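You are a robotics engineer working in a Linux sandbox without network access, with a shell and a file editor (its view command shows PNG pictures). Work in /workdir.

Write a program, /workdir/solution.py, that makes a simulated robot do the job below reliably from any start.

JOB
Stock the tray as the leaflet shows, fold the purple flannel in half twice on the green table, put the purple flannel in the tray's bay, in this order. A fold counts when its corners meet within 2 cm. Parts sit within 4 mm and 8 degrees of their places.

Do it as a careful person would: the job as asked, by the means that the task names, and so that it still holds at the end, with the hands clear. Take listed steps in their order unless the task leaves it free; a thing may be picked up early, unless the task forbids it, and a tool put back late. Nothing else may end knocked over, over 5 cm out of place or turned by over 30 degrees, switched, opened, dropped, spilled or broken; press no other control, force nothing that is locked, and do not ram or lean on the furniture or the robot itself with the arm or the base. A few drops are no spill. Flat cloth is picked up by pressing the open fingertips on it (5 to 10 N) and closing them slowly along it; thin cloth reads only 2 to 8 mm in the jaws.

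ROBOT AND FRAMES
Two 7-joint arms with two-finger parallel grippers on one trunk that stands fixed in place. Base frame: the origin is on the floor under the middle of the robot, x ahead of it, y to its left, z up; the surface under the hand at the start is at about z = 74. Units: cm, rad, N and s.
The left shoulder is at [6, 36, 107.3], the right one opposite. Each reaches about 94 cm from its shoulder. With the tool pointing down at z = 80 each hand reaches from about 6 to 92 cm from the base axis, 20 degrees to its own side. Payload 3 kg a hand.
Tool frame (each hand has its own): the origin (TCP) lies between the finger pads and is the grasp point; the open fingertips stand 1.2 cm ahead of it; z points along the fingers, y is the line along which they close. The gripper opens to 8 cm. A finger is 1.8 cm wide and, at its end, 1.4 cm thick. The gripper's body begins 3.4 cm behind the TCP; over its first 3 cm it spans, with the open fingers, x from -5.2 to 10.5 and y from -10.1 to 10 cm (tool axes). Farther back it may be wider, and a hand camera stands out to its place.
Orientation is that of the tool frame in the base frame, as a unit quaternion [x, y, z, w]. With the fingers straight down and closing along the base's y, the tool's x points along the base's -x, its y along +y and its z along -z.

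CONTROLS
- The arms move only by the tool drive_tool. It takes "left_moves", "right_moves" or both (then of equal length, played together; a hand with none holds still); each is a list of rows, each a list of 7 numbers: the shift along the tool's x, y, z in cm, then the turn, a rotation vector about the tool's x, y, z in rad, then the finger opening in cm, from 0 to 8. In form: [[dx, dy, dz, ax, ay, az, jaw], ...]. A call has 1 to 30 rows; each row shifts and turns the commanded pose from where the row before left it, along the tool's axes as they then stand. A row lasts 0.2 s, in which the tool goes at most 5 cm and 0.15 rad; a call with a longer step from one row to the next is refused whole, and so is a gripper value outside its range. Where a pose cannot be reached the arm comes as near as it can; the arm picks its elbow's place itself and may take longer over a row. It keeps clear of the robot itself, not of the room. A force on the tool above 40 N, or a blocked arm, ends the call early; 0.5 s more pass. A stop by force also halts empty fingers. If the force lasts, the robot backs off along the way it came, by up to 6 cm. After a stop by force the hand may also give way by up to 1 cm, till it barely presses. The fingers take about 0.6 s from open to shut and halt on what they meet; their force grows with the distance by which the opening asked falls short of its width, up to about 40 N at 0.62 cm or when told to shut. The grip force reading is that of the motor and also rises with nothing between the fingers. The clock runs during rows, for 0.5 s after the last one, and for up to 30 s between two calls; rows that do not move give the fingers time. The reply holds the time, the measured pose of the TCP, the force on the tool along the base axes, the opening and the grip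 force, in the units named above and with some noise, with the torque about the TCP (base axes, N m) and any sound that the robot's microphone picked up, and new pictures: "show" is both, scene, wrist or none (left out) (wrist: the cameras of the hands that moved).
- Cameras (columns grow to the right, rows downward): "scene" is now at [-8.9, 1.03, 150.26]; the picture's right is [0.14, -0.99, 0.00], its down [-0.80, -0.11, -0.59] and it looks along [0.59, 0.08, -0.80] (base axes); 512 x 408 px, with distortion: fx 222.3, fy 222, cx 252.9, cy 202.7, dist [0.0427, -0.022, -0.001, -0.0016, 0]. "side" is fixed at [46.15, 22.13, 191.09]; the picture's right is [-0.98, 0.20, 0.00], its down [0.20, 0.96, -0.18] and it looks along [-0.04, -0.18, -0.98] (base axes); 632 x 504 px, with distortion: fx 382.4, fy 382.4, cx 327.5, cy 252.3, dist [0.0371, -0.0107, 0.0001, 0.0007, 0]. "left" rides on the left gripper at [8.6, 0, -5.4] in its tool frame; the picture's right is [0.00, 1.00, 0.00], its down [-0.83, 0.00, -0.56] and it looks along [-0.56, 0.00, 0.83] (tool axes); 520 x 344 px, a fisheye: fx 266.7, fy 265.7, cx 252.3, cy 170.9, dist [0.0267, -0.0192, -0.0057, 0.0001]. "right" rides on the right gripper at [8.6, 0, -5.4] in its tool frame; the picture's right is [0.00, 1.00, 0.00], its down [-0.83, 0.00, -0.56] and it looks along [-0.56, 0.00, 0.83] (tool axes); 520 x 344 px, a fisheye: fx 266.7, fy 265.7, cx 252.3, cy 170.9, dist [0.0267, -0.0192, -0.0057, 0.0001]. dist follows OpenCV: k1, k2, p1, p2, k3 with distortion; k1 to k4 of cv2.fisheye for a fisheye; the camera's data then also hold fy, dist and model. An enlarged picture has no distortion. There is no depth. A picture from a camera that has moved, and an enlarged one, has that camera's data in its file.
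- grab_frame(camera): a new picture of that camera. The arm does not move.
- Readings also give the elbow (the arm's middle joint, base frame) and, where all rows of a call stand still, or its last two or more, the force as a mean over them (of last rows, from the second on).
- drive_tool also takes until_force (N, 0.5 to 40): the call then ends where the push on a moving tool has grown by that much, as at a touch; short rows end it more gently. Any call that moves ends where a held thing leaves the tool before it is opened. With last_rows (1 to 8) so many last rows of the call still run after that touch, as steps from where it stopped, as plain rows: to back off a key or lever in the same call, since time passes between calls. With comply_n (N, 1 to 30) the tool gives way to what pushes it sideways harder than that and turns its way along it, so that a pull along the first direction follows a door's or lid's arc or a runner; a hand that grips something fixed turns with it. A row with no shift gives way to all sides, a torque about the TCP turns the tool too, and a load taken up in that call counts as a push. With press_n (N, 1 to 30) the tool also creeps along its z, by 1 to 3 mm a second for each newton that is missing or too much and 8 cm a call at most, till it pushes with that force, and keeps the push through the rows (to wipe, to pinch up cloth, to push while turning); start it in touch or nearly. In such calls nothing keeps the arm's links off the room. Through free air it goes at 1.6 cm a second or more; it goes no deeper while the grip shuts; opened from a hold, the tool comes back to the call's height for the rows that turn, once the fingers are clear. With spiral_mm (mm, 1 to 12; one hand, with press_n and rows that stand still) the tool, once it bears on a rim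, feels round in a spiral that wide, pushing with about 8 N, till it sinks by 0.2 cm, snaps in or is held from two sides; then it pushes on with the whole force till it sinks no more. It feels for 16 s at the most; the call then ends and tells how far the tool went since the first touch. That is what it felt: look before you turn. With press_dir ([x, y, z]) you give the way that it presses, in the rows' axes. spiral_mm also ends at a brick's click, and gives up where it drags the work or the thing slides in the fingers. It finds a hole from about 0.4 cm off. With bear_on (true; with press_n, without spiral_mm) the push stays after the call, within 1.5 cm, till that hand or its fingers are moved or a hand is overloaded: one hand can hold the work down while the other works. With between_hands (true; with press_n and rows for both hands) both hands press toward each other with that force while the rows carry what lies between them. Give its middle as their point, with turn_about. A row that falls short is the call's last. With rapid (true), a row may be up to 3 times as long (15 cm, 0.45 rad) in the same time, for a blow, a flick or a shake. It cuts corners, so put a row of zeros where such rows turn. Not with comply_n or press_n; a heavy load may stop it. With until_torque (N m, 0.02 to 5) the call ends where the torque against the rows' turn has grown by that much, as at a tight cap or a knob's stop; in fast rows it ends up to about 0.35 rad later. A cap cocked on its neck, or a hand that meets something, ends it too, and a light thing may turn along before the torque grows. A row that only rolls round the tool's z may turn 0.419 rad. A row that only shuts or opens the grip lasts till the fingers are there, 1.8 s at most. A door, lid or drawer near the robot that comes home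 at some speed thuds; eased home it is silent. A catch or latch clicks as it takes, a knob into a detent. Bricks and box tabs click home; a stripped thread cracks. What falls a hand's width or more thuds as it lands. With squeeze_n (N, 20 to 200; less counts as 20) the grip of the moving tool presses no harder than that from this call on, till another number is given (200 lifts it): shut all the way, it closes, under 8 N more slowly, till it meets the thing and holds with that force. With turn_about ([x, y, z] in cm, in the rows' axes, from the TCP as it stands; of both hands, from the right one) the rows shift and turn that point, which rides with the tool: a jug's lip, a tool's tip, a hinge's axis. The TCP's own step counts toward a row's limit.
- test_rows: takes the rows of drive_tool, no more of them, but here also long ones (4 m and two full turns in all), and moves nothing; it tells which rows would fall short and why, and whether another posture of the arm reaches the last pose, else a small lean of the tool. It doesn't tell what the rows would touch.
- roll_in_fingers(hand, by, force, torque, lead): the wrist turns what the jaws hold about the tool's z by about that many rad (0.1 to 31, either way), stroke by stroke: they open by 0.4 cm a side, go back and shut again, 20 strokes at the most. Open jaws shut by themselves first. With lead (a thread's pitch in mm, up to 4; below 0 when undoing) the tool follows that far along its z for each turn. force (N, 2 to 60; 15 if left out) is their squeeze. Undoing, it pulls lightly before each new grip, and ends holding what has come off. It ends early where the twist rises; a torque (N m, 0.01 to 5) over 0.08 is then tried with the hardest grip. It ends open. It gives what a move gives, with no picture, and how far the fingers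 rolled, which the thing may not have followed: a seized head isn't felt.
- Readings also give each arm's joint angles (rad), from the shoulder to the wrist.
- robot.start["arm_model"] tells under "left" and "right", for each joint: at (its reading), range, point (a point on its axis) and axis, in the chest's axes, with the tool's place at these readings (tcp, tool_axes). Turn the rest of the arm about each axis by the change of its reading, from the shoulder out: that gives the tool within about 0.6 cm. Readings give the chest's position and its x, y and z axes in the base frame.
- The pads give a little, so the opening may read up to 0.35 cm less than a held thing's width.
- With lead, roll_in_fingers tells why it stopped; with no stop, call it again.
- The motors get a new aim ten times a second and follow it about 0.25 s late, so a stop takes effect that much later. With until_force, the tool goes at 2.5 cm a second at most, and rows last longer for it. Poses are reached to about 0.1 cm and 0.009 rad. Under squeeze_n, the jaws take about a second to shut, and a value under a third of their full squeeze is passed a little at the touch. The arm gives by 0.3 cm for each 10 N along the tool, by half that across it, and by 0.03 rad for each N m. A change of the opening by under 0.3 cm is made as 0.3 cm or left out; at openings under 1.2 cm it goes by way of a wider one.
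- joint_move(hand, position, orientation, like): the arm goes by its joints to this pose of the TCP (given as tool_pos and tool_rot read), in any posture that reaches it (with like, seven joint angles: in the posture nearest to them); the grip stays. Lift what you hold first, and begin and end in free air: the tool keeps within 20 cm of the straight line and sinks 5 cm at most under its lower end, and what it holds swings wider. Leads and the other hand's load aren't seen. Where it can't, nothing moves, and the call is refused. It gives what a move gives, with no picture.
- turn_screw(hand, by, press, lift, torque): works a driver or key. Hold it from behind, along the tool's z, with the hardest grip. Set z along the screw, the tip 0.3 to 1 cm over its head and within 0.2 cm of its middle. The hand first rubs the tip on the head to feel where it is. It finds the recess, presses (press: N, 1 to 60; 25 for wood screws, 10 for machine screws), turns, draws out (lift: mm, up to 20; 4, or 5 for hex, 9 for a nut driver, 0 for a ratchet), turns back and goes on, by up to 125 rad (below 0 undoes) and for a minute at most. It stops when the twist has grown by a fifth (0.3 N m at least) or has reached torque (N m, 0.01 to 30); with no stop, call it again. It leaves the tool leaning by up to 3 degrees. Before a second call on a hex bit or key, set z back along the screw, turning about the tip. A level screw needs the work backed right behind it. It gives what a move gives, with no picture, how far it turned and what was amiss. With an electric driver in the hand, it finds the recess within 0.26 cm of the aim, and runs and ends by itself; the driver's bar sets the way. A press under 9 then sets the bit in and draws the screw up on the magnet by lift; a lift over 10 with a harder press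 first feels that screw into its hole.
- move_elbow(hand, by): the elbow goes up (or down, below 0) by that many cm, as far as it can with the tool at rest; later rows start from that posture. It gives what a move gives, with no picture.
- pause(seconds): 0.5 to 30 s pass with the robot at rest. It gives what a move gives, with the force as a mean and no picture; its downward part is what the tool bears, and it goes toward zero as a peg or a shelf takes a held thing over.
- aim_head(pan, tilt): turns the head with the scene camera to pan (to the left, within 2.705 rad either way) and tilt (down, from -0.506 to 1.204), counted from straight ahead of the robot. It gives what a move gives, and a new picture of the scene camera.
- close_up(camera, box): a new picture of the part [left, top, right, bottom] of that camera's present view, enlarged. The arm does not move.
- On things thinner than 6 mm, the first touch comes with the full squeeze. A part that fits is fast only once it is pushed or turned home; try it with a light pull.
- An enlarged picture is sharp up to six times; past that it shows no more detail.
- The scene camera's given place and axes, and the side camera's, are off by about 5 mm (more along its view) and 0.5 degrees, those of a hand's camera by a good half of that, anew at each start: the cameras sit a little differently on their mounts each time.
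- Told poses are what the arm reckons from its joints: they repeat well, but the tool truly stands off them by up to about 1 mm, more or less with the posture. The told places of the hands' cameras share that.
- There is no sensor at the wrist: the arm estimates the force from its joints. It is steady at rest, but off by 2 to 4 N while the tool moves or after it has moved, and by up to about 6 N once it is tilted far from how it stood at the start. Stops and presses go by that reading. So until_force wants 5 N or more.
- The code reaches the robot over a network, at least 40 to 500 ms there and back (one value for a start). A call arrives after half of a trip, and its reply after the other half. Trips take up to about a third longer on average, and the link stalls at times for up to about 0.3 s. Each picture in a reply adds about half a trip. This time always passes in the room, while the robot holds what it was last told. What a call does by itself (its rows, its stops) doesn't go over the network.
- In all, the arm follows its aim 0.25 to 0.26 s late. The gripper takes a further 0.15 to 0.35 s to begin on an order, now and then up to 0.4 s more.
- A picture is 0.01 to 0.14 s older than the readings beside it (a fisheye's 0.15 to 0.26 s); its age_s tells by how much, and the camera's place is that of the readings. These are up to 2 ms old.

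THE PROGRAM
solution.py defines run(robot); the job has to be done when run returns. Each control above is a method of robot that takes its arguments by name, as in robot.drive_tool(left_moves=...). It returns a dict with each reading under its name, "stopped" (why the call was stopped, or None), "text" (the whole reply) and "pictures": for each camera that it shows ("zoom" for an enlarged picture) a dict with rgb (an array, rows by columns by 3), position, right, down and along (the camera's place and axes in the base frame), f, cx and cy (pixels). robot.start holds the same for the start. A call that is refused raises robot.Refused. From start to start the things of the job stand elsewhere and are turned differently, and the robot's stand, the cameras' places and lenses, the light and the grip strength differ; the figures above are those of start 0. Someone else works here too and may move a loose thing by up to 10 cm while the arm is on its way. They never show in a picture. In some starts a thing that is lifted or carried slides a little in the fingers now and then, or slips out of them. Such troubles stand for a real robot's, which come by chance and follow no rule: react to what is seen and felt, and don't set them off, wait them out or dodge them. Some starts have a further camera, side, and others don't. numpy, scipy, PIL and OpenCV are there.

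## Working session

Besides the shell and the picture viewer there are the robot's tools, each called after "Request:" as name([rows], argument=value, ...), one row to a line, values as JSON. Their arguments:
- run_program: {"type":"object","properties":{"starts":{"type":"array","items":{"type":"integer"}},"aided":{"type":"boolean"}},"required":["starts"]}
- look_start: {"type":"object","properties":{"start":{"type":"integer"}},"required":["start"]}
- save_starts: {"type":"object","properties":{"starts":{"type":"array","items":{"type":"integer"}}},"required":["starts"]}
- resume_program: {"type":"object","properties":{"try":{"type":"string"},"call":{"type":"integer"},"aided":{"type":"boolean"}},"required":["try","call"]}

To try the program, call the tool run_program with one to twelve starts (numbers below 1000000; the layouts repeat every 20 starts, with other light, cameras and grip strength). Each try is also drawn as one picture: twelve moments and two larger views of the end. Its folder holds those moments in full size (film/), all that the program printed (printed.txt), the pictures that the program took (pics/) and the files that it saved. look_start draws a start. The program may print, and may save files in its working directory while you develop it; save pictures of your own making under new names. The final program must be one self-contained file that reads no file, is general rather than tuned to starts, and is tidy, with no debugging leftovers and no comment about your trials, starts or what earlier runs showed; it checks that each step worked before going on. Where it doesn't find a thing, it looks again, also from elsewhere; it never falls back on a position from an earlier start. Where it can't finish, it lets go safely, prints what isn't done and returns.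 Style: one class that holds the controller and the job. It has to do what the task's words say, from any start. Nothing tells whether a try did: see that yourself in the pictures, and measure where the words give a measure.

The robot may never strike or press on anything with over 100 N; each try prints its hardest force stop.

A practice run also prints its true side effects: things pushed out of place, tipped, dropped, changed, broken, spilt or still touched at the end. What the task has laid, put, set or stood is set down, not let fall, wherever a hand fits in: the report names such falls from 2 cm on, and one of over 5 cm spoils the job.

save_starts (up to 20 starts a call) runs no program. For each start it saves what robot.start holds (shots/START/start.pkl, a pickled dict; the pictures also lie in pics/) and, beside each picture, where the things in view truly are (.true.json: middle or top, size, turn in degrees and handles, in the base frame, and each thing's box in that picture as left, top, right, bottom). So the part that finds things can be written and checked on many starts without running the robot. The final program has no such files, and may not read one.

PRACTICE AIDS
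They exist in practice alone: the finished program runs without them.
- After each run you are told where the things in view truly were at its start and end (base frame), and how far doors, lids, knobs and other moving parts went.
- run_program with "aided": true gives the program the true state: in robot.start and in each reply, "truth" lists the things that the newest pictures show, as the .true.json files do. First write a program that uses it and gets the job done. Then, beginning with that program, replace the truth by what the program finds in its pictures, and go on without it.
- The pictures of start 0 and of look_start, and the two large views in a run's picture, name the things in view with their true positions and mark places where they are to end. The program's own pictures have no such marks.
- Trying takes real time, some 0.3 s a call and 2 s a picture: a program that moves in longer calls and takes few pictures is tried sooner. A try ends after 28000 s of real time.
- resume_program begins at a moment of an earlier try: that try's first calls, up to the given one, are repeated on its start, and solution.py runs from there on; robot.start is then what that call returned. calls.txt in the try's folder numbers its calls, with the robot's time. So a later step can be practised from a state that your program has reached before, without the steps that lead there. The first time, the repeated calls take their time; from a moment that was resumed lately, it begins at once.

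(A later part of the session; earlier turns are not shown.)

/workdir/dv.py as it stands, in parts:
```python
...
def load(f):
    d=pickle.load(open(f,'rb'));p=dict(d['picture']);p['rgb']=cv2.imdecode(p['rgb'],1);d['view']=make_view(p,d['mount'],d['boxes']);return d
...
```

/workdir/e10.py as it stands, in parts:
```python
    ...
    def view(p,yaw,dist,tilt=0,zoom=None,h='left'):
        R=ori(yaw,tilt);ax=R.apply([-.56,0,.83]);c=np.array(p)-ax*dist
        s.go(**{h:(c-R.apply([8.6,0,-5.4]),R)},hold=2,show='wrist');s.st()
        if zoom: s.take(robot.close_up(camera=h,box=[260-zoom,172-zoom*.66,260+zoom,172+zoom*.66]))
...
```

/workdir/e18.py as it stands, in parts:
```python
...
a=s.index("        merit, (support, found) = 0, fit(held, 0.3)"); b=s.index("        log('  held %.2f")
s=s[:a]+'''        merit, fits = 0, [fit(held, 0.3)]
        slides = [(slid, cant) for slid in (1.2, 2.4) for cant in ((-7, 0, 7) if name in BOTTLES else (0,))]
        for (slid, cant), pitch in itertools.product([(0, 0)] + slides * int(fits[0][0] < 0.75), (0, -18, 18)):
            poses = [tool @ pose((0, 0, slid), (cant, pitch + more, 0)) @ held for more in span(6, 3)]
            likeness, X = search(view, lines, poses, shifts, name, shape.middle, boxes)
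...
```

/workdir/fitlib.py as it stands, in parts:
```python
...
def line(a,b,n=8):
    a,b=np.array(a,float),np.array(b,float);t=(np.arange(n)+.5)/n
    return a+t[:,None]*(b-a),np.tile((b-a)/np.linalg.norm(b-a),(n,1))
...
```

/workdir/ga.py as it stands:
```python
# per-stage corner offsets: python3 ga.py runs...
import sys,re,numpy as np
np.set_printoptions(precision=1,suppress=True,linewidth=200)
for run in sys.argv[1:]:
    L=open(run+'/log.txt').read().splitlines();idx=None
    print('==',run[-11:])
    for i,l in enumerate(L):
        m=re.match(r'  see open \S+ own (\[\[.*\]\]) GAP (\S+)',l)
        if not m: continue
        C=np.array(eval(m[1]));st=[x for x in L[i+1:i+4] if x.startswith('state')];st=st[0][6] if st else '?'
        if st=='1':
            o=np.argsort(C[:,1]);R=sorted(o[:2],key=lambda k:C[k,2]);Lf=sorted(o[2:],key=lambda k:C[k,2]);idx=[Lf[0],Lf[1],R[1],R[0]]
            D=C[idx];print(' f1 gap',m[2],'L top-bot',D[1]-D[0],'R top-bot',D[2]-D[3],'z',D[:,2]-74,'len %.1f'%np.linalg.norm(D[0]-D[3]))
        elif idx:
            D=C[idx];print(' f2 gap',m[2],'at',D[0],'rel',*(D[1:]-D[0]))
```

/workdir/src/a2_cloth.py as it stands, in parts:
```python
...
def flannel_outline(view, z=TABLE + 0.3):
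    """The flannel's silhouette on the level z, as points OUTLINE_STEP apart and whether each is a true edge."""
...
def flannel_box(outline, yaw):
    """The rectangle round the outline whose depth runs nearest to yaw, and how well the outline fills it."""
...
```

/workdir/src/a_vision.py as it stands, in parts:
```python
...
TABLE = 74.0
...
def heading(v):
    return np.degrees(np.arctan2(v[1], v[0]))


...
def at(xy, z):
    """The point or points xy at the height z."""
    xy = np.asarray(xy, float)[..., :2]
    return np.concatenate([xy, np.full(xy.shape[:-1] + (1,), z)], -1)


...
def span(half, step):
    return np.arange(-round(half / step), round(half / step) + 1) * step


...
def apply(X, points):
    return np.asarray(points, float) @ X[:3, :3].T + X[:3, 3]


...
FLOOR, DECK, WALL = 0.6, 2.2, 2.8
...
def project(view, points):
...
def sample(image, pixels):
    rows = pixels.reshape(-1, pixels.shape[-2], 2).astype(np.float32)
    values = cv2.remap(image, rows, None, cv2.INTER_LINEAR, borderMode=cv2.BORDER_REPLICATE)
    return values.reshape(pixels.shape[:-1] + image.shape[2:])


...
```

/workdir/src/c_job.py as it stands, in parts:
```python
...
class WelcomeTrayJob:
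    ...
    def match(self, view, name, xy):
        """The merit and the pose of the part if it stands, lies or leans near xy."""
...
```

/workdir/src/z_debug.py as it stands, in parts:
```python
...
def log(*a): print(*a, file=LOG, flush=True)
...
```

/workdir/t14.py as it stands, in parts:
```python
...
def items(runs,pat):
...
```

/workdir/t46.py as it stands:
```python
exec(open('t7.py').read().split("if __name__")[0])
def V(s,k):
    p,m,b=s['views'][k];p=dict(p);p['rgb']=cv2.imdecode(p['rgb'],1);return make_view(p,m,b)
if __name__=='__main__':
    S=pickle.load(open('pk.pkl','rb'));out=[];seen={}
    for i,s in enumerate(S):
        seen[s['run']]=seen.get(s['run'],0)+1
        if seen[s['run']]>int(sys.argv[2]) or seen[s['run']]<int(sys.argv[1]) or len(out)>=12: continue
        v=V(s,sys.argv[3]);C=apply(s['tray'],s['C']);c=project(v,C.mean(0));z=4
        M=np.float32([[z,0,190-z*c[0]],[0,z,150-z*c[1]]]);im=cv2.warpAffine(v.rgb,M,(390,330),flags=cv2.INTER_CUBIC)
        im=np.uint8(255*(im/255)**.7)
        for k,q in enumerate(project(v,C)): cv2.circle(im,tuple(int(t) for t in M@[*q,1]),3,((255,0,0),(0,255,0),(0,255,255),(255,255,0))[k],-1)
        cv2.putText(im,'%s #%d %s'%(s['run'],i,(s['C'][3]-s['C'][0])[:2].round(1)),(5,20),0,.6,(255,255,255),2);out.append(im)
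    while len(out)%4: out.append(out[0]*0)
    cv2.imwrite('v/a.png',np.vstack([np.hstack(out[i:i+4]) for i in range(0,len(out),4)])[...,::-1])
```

```bash
cd /workdir; echo; python3 ga.py runs/042_start* | awk '/^==/{n=0} {n++; if(n<=4) print}' | cut -c1-130
```

```text
 gap .8; L3 lands ~4.0, L4 2.5 beyond TCP; raise while opening

== 42_start142
 f1 gap 1.51 L top-bot [0.6 0.5 0.2] R top-bot [0.2 1.5 1.8] z [0.3 0.5 2.6 0.8] len 29.7
 f2 gap 1.00 at [39.4  3.2 74.3] rel [0.5 0.6 0.1] [-0.5  0.5  0.6] [-0.4  0.3  1.8]
 f2 gap 1.34 at [ 66.8 -15.7  74.3] rel [-0.6 -0.5  0.1] [ 0.6 -0.5  0.6] [0.6 0.1 1.7]
== 42_start143
 f1 gap 1.33 L top-bot [0.9 0.3 1.6] R top-bot [0.3 1.3 0.6] z [0.3 1.9 0.9 0.3] len 29.8
 f2 gap 1.17 at [36.5  8.  74.3] rel [0.7 0.4 0.5] [0.2 1.1 1.7] [-0.4  0.1  1.8]
 f2 gap 1.36 at [ 62.4 -10.2  74.3] rel [-0.7 -0.2  0.5] [-0.2 -0.8  1.7] [0.6 0.2 1.8]
== 42_start144
 f1 gap 1.71 L top-bot [0.8 0.8 0. ] R top-bot [0.6 1.6 1.3] z [1.1 1.1 2.  0.7] len 29.6
 f2 gap 1.36 at [36.5  9.9 74.6] rel [0.8 0.7 0.2] [0.2 0.2 0.5] [ 0.4 -0.6  1.5]
 f2 gap 2.14 at [ 62.2 -10.8  74.5] rel [-1.  -0.6  0.3] [0.1 0.1 0.6] [0.3 1.1 1.5]
== 42_start145
 f1 gap 1.39 L top-bot [0.6 0.6 0.1] R top-bot [-0.7  1.2  0.4] z [0.4 0.5 0.7 0.3] len 29.5
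 f2 gap 1.22 at [37.3 -1.2 74.3] rel [0.6 0.6 0.1] [0.5 0.6 2. ] [1.2 0.2 2.7]
 f2 gap 1.58 at [ 64.1 -19.3  74.3] rel [-0.4 -0.9  0.2] [-0.4 -1.   1.7] [-1.3 -0.9  2.6]
== 42_start146
 f1 gap 1.28 L top-bot [-0.1  0.7  0.4] R top-bot [-0.8  1.   1. ] z [0.8 1.2 1.3 0.3] len 29.3
 f2 gap 1.28 at [39.5  7.5 74.3] rel [-0.2  0.6  0.5] [0.  0.8 1.5] [ 0.8 -0.2  2.4]
 f2 gap 1.43 at [68.5 -9.9 74.3] rel [ 0.3 -0.5  0.5] [-0.1 -1.   1.4] [-1.1 -0.2  2.3]
== 42_start147
 f1 gap 1.10 L top-bot [1.1 0.  1.6] R top-bot [0.  1.  0.6] z [0.3 1.9 0.9 0.3] len 29.5
 f2 gap 1.56 at [38.5  1.2 74.3] rel [0.9 0.2 0.9] [-0.2 -0.2  1.9] [-0.1 -1.   2.6]
 f2 gap 2.05 at [ 66.6 -16.7  74.3] rel [-0.8  0.   0.9] [0.4 0.3 1.8] [0.7 1.4 2.6]
== 42_start148
== 42_start149
 f1 gap 1.21 L top-bot [ 1.1 -0.5  1.6] R top-bot [-0.1  1.   0.7] z [0.3 1.9 1.  0.3] len 29.7
 f2 gap 1.51 at [44.5 -2.7 74.3] rel [ 0.9 -0.3  0.8] [-0.6 -0.5  1.5] [-0.1 -1.1  2.7]
 f2 gap 1.71 at [ 71.6 -21.9  74.3] rel [-0.7  0.6  0.7] [0.7 0.7 1.5] [0.6 1.6 2.6]
== 42_start150
== 42_start151
 f1 gap 0.81 L top-bot [-0.2  0.   0.5] R top-bot [-0.1  0.8  1.9] z [0.9 1.4 2.3 0.4] len 29.3
 f2 gap 1.43 at [44.7 -7.5 74.3] rel [-0.3  0.1  0.5] [-0.4  0.3  1. ] [-0.1 -1.1  2.1]
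 f2 gap 1.60 at [ 71.9 -26.7  74.3] rel [ 0.4 -0.1  0.5] [ 0.5 -0.2  1. ] [0.6 1.4 2.1]
== 42_start152
 f1 gap 0.90 L top-bot [0.  0.3 0.5] R top-bot [0.  0.9 0.4] z [0.3 0.8 1.2 0.8] len 29.5
 f2 gap 1.36 at [39.4 -8.4 74.3] rel [-0.3  0.4  0.5] [-0.7  0.   1.6] [-0.7 -0.9  1.9]
 f2 gap 1.79 at [ 67.1 -26.2  74.3] rel [ 0.2 -0.5  0.5] [0.6 0.  1.6] [1.  1.1 1.8]
== 42_start153
```

```bash
cd /workdir; python3 t46.py 1 2 mid
```

```text
(no output)
```

View /workdir/v/a.png

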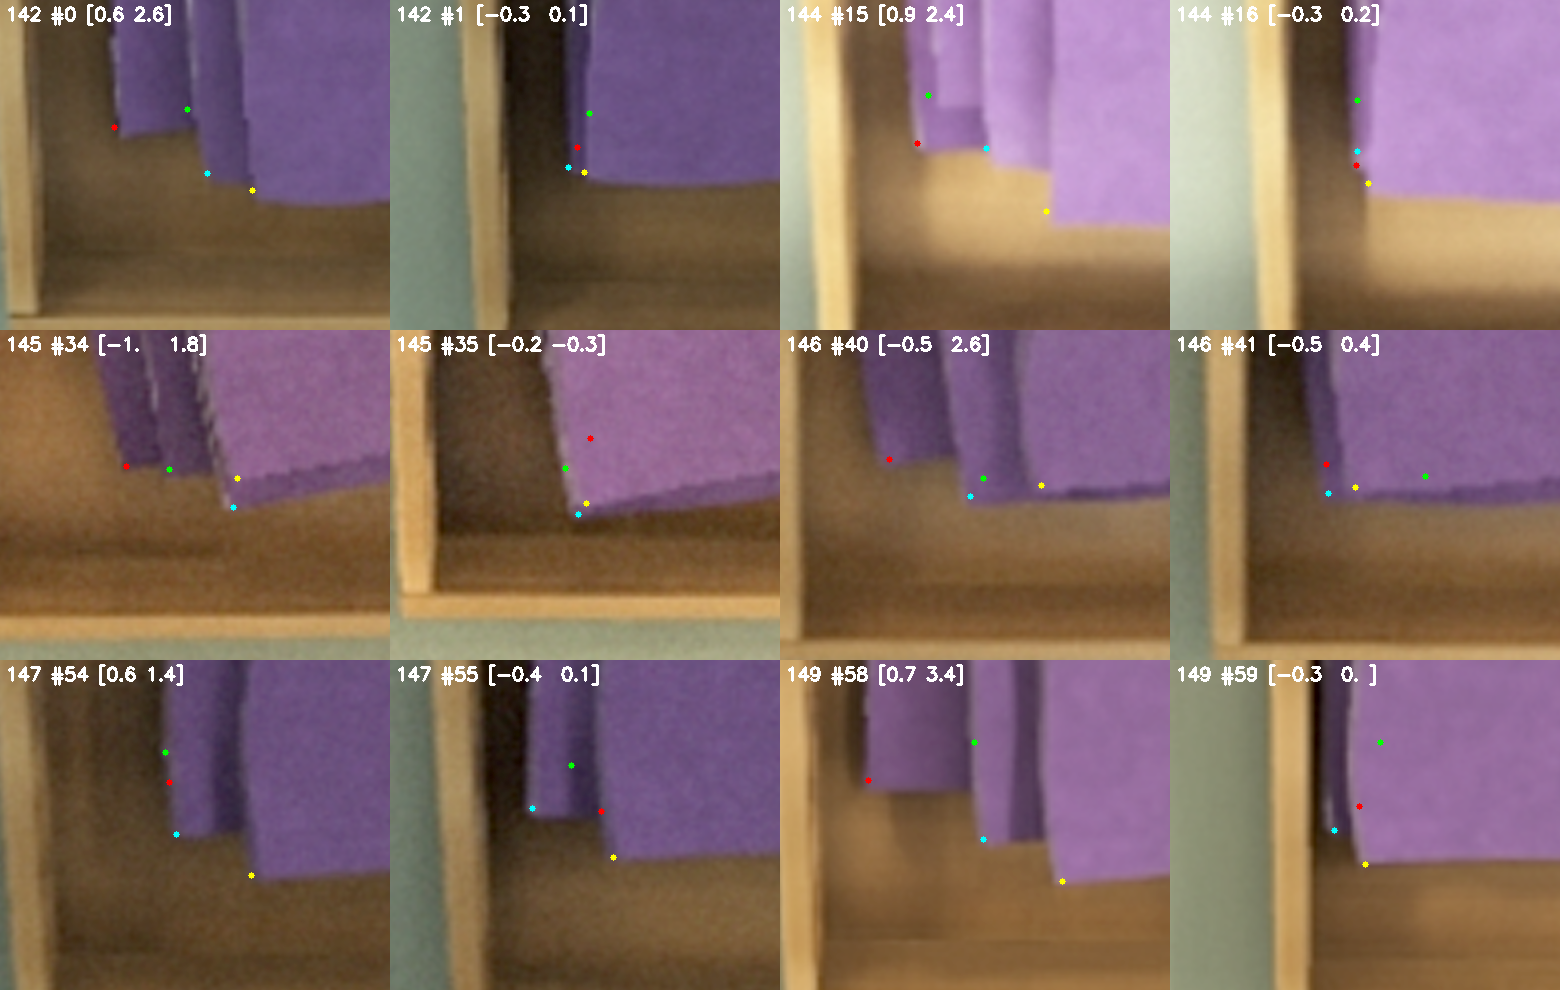

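```bash
cd /workdir; cat > t49.py <<'E'
exec(open('t46.py').read().split("if __name__=='__main__':\n    S=")[0])
def rim_line(outline,start,along,inward,length):
    far,off=(outline.points-start)@along,(outline.points-start)@inward
    side=(far>0)&(far<length)&(abs(off)<3)
    return np.polyfit(far[side],off[side],1)
def profile(view,z,start,along,inward,length,line):
    t=np.arange(0,length,0.1);d=np.arange(-0.6,5.5,0.05);out=[]
    for slope in span(0.24,0.04):
        P=start+t[:,None,None]*along+(np.polyval(line,t)[:,None]+slope*(t[:,None]-0)+d)[...,None]*inward
        px=project(view,at(P,z));L=sample(view.colour[...,2],px)
        step=L[:,6:]-L[:,:-6]
        out.append(np.median(step,0))
    return d[3:-3],np.array(out)
if __name__=='__main__':
  S=pickle.load(open('pk.pkl','rb'));W=np.full((1000,1600,3),255,np.uint8);k=0
  last=None
  for i,s in enumerate(S):
    n=0 if s['run']!=last else n+1;last=s['run']
    if n>4: continue
    v=V(s,'mid');T=s['tray'];z=TABLE+FLOOR+2;o=flannel_outline(v,z);box=flannel_box(o,heading(-T[:,0]));al,ac=box.axes
    c=box.middle-box.size[0]/2*al+box.size[1]/2*ac
    start=c+2*al;line=rim_line(o,start,al,-ac,5);d,Pr=profile(v,z,start,al,-ac,5,line)
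    C=apply(T,s['C'])[:,:2];tr=(C-start)@-ac-np.polyval(line,-2)
    x0,y0=(k%5)*320,(k//5)*140;k+=1
    X=lambda d:int(x0+10+(d+.6)*50)
    cv2.line(W,(x0,y0+100),(x0+310,y0+100),(200,200,200));cv2.line(W,(x0,y0+80),(x0+310,y0+80),(230,230,200))
    for j,t in enumerate(tr): cv2.line(W,(X(t),y0+105),(X(t),y0+125),((255,0,0),(0,200,0),(0,200,255),(0,0,0))[j],2)
    cv2.polylines(W,[np.int32([(X(a),y0+100-np.clip(b*400,-20,95)) for a,b in zip(d,Pr.max(0))])],False,(0,0,200))
    cv2.putText(W,'%s.%d'%(s['run'],n),(x0+240,y0+20),0,.5,(0,0,0))
  cv2.imwrite('v/a.png',W[...,::-1])
E
python3 t49.py
```

```text
(no output)
```

View /workdir/v/a.png

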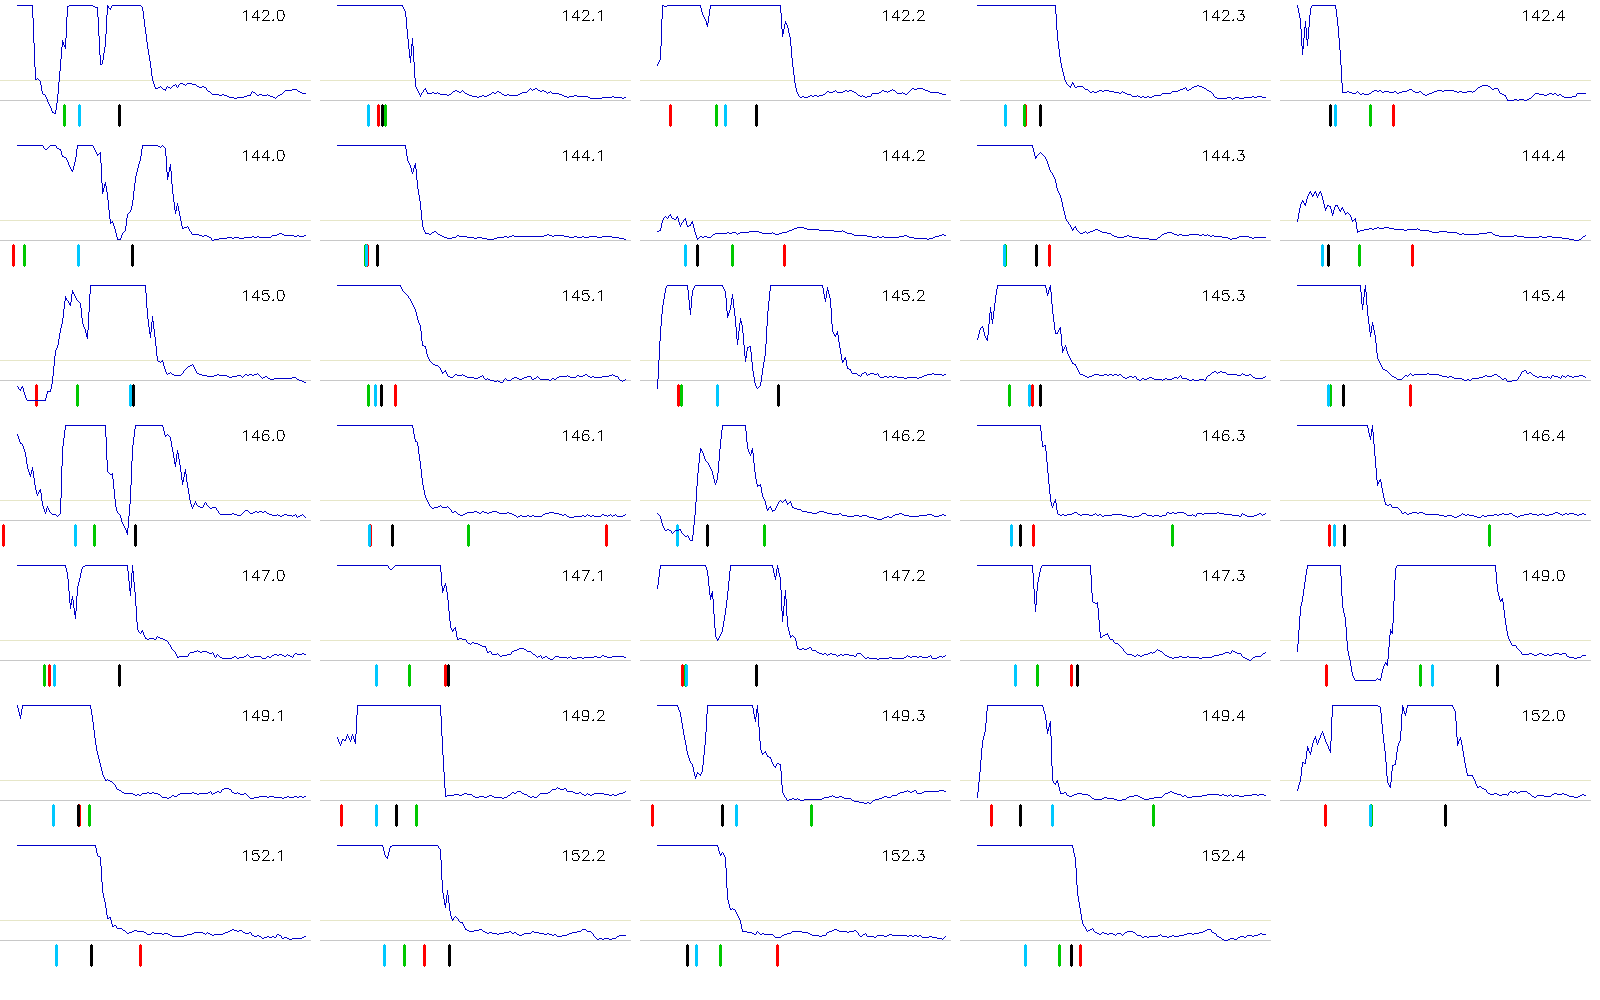

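```bash
cd /workdir; cat > t50.py <<'E'
exec(open('t46.py').read().split("if __name__=='__main__':\n    S=")[0])
def rims(view,start,along,outward,z):
    """How far outward of start the top layer ends and how far the whole packet, for a strip that runs along."""
    ways=np.arange(0,9,0.05)
    P=at(start+np.arange(0,2.5,0.1)[:,None,None]*along+ways[:,None]*outward,z)
    px=project(view,P)
    L=gaussian_filter1d(sample(view.colour[...,2],px),2,axis=0)
    off=sample(view.colours['flannel'],px)<0.5
    fall=np.pad(L[:,:-6]-L[:,6:],((0,0),(3,3)))
    peak=(fall>TH)&(fall>=maximum_filter1d(fall,7,axis=1))
    whole=len(ways)-1-(~off[:,::-1]).argmax(1)
    top=np.minimum(np.where(peak.any(1),peak.argmax(1),999),whole)
    return np.median(ways[top]),np.median(ways[whole])
TH=0.13
if __name__=='__main__':
  S=pickle.load(open('pk.pkl','rb'));last=None;E=[]
  for i,s in enumerate(S):
    n=0 if s['run']!=last else n+1;last=s['run']
    v=V(s,'mid');T=s['tray'];z=TABLE+FLOOR+2;o=flannel_outline(v,z);box=flannel_box(o,heading(-T[:,0]));al,ac=box.axes
    c=box.middle-box.size[0]/2*al+box.size[1]/2*ac
    st=c+1.5*al-6*ac
    top,whole=rims(v,st,al,ac,z)
    C=apply(T,s['C'])[:,:2];ty=(C-st)@ac
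    st2=c+5*al+(top-6-0.8)*ac
    tx,wx=rims(v,st2,-ac,-al,z);X=(C-st2)@-al
    st3=c+5*al+(whole-6-0.3)*ac
    o1=flannel_outline(v,TABLE+FLOOR+0.6);P=o1.points-st3;m=(P@ac>-0.4)&(P@ac<0.1)&(P@-al>0)
    x1=np.median(P[m]@-al) if m.any() else np.nan
    E.append((n,top-ty[3],whole-ty.max(),tx-X[3],x1-X[0],whole-top,ty.max()-ty[3]))
    if n<3: print(s['run'],n,'short est %.2f true %.2f (L1 %.2f) | top err %.2f env err %.2f | topx err %.2f x1 err %.2f  dx est %.2f true %.2f'%(whole-top,ty.max()-ty[3],ty[0]-ty[3],top-ty[3],whole-ty.max(),tx-X[3],x1-X[0],tx-x1,X[3]-X[0]))
  E=np.array(E);print(len(E),np.nanmedian(E,0),np.nanstd(E,0));d=E[:,5]-E[:,6];print(np.percentile(d,(2,10,50,90,98)))
E
python3 t50.py
```

```text
142 0 short est 2.30 true 2.54 (L1 2.54) | top err 0.09 env err -0.15 | topx err 0.34 x1 err 0.18  dx est 0.98 true 0.82
142 1 short est 0.45 true 0.29 (L1 0.08) | top err 0.09 env err 0.25 | topx err 0.04 x1 err 0.20  dx est -0.46 true -0.30
142 2 short est 1.70 true 1.70 (L1 1.70) | top err -0.06 env err -0.07 | topx err 0.19 x1 err -0.06  dx est -0.04 true -0.29
144 0 short est 2.45 true 2.38 (L1 2.38) | top err -0.03 env err 0.03 | topx err 0.11 x1 err 0.19  dx est 0.87 true 0.95
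144 1 short est 0.10 true 0.24 (L1 0.19) | top err 0.35 env err 0.21 | topx err 0.18 x1 err 0.20  dx est -0.33 true -0.31
144 2 short est 0.00 true 0.24 (L1 -1.75) | top err 0.24 env err 0.00 | topx err 0.54 x1 err 1.01  dx est -0.91 true -0.44
145 0 short est 1.70 true 1.94 (L1 1.94) | top err 0.33 env err 0.10 | topx err 0.37 x1 err 0.01  dx est -0.33 true -0.70
145 1 short est 0.05 true 0.27 (L1 -0.27) | top err 0.40 env err 0.18 | topx err 0.60 x1 err 1.54  dx est -1.17 true -0.24
145 2 short est 2.05 true 2.01 (L1 2.01) | top err 0.06 env err 0.11 | topx err 0.48 x1 err 0.82  dx est -0.22 true 0.12
146 0 short est 2.65 true 2.64 (L1 2.64) | top err 0.18 env err 0.19 | topx err 0.51 x1 err 0.17  dx est 0.18 true -0.16
146 1 short est 0.55 true 0.45 (L1 0.44) | top err 0.24 env err 0.33 | topx err 0.39 x1 err 0.80  dx est -0.87 true -0.47
146 2 short est 0.60 true 2.03 (L1 2.03) | top err 0.22 env err -1.20 | topx err 0.41 x1 err 2.27  dx est -0.62 true 1.24
147 0 short est 1.35 true 1.50 (L1 1.40) | top err 0.18 env err 0.04 | topx err 0.40 x1 err 1.01  dx est -0.01 true 0.60
147 1 short est 1.25 true 1.44 (L1 0.06) | top err 0.46 env err 0.27 | topx err 0.24 x1 err 0.08  dx est -0.25 true -0.41
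147 2 short est 1.45 true 1.49 (L1 1.49) | top err 0.05 env err 0.02 | topx err 0.47 x1 err 0.12  dx est -0.19 true -0.54
149 0 short est 3.00 true 3.41 (L1 3.41) | top err 0.48 env err 0.07 | topx err 0.28 x1 err 0.01  dx est 0.92 true 0.65
149 1 short est 0.45 true 0.50 (L1 -0.02) | top err 0.45 env err 0.40 | topx err 0.34 x1 err 0.31  dx est -0.27 true -0.30
149 2 short est 0.95 true 1.10 (L1 1.10) | top err 0.19 env err 0.04 | topx err 0.10 x1 err -0.07  dx est 0.27 true 0.10
152 0 short est 2.20 true 2.39 (L1 2.39) | top err 0.18 env err -0.01 | topx err 0.33 x1 err 0.08  dx est 0.58 true 0.33
152 1 short est 0.65 true 0.71 (L1 -0.98) | top err 0.34 env err 0.29 | topx err 0.25 x1 err -0.24  dx est -0.32 true -0.81
152 2 short est 1.20 true 1.30 (L1 0.50) | top err 0.20 env err 0.09 | topx err 0.38 x1 err -3.21  dx est 3.69 true 0.09
88 [6.   0.14 0.09 0.25 0.28 0.65 0.73] [4.81 0.18 0.29 0.23 1.19 0.78 0.82]
[-0.86 -0.3  -0.05  0.11  0.23]
```

```bash
cd /workdir; cat > t51.py <<'E'
import re,glob,numpy as np
np.set_printoptions(precision=2,suppress=True,linewidth=200)
R={}
for run in sorted(glob.glob('runs/042_start*')):
    prev=None;st=None;n=0
    for l in open(run+'/log.txt'):
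        m=re.match(r'  @in +G\S+ (\S+) (\S+)',l)
        if m:
            C=np.array(eval(m[1]))+np.vstack([[0,0,0],eval(m[2])])
            if st:
                n+=1
                if n<=6 and abs(prev[1:,:2]-prev[0,:2]).max()<3.5 and st[2][1]<-1: R.setdefault(st[:2],[]).append((*st[2],f,*(C-prev)[:,1],*(C-prev)[1:,0]))
            prev=C;st=None
        m=re.match(r'STROKE h(\S+) inset(\S+) (.*)',l)
        if m: st=(m[1],m[2],tuple(eval(m[3])))
        m=re.match(r'    press (\[.*)',l)
        if m: f=eval(m[1])[2]
for k,v in sorted(R.items()): print(k,' vx vy force | dy1..4 | dx2..4');print(np.array(v))
E
python3 t51.py
```

```text
('1.2', '3.5')  vx vy force | dy1..4 | dx2..4
[[-1.1 -2.9  4.5 -0.1 -1.3 -2.1 -2.6 -0.5 -0.8 -0.9]
 [ 1.5 -2.   4.9 -0.1 -0.6 -0.8 -1.6  0.4  1.   1.4]
 [ 0.  -3.   5.7 -0.1 -1.  -2.  -2.  -0.1 -0.4 -0.3]]
('1.2', '5.5')  vx vy force | dy1..4 | dx2..4
[[ 0.6 -2.6  7.  -0.1 -0.6 -0.9 -1.9  0.2  0.4  0.6]
 [ 1.5 -2.   5.6 -0.1 -1.1 -1.5 -1.4  0.8  1.   1.2]
 [ 0.  -2.   5.1 -0.1 -1.2 -1.3 -1.3 -0.1  0.   0. ]
 [-1.2 -1.8  4.4 -0.1 -0.6 -1.5 -1.4 -0.4 -1.2 -1.1]
 [-1.3 -1.3  4.1 -0.1 -0.8 -1.3 -1.4 -0.5 -0.9 -1. ]]
('1.6', '3.5')  vx vy force | dy1..4 | dx2..4
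[[ 0.  -3.   3.6 -0.1 -0.4 -0.5 -1.8 -0.1 -0.1  0. ]
 [-1.7 -3.1  3.  -0.1 -0.3 -1.4 -2.3 -0.3 -0.6 -1.2]
 [-1.5 -2.   3.4  0.  -0.1 -0.8 -1.3 -0.3 -0.9 -1.3]
 [ 1.2 -1.6  1.8  0.   0.  -0.5 -0.8  0.   0.4  0.7]
 [-0.8 -3.4  1.6  0.  -1.8 -2.5 -3.3 -0.7 -0.9 -1.1]
 [ 0.  -3.   1.3  0.  -0.7 -0.8 -2.3 -0.1  0.  -0.3]]
('1.6', '5.5')  vx vy force | dy1..4 | dx2..4
[[ 0.3 -1.9  3.9  0.  -0.9 -1.5 -1.4  0.2  0.2  0.3]
 [ 1.2 -2.4  2.6  0.  -1.3 -2.2 -2.1  0.6  0.8  0.8]
 [ 0.  -3.1  1.2 -0.1 -0.  -1.6 -2.3 -0.1 -0.1  0. ]
 [ 0.3 -1.6  2.7  0.  -0.7 -1.2 -1.4  0.1  0.4  0.6]
 [-0.8 -3.6  3.4  0.  -1.6 -2.6 -3.4 -0.5 -0.8 -1. ]]
```

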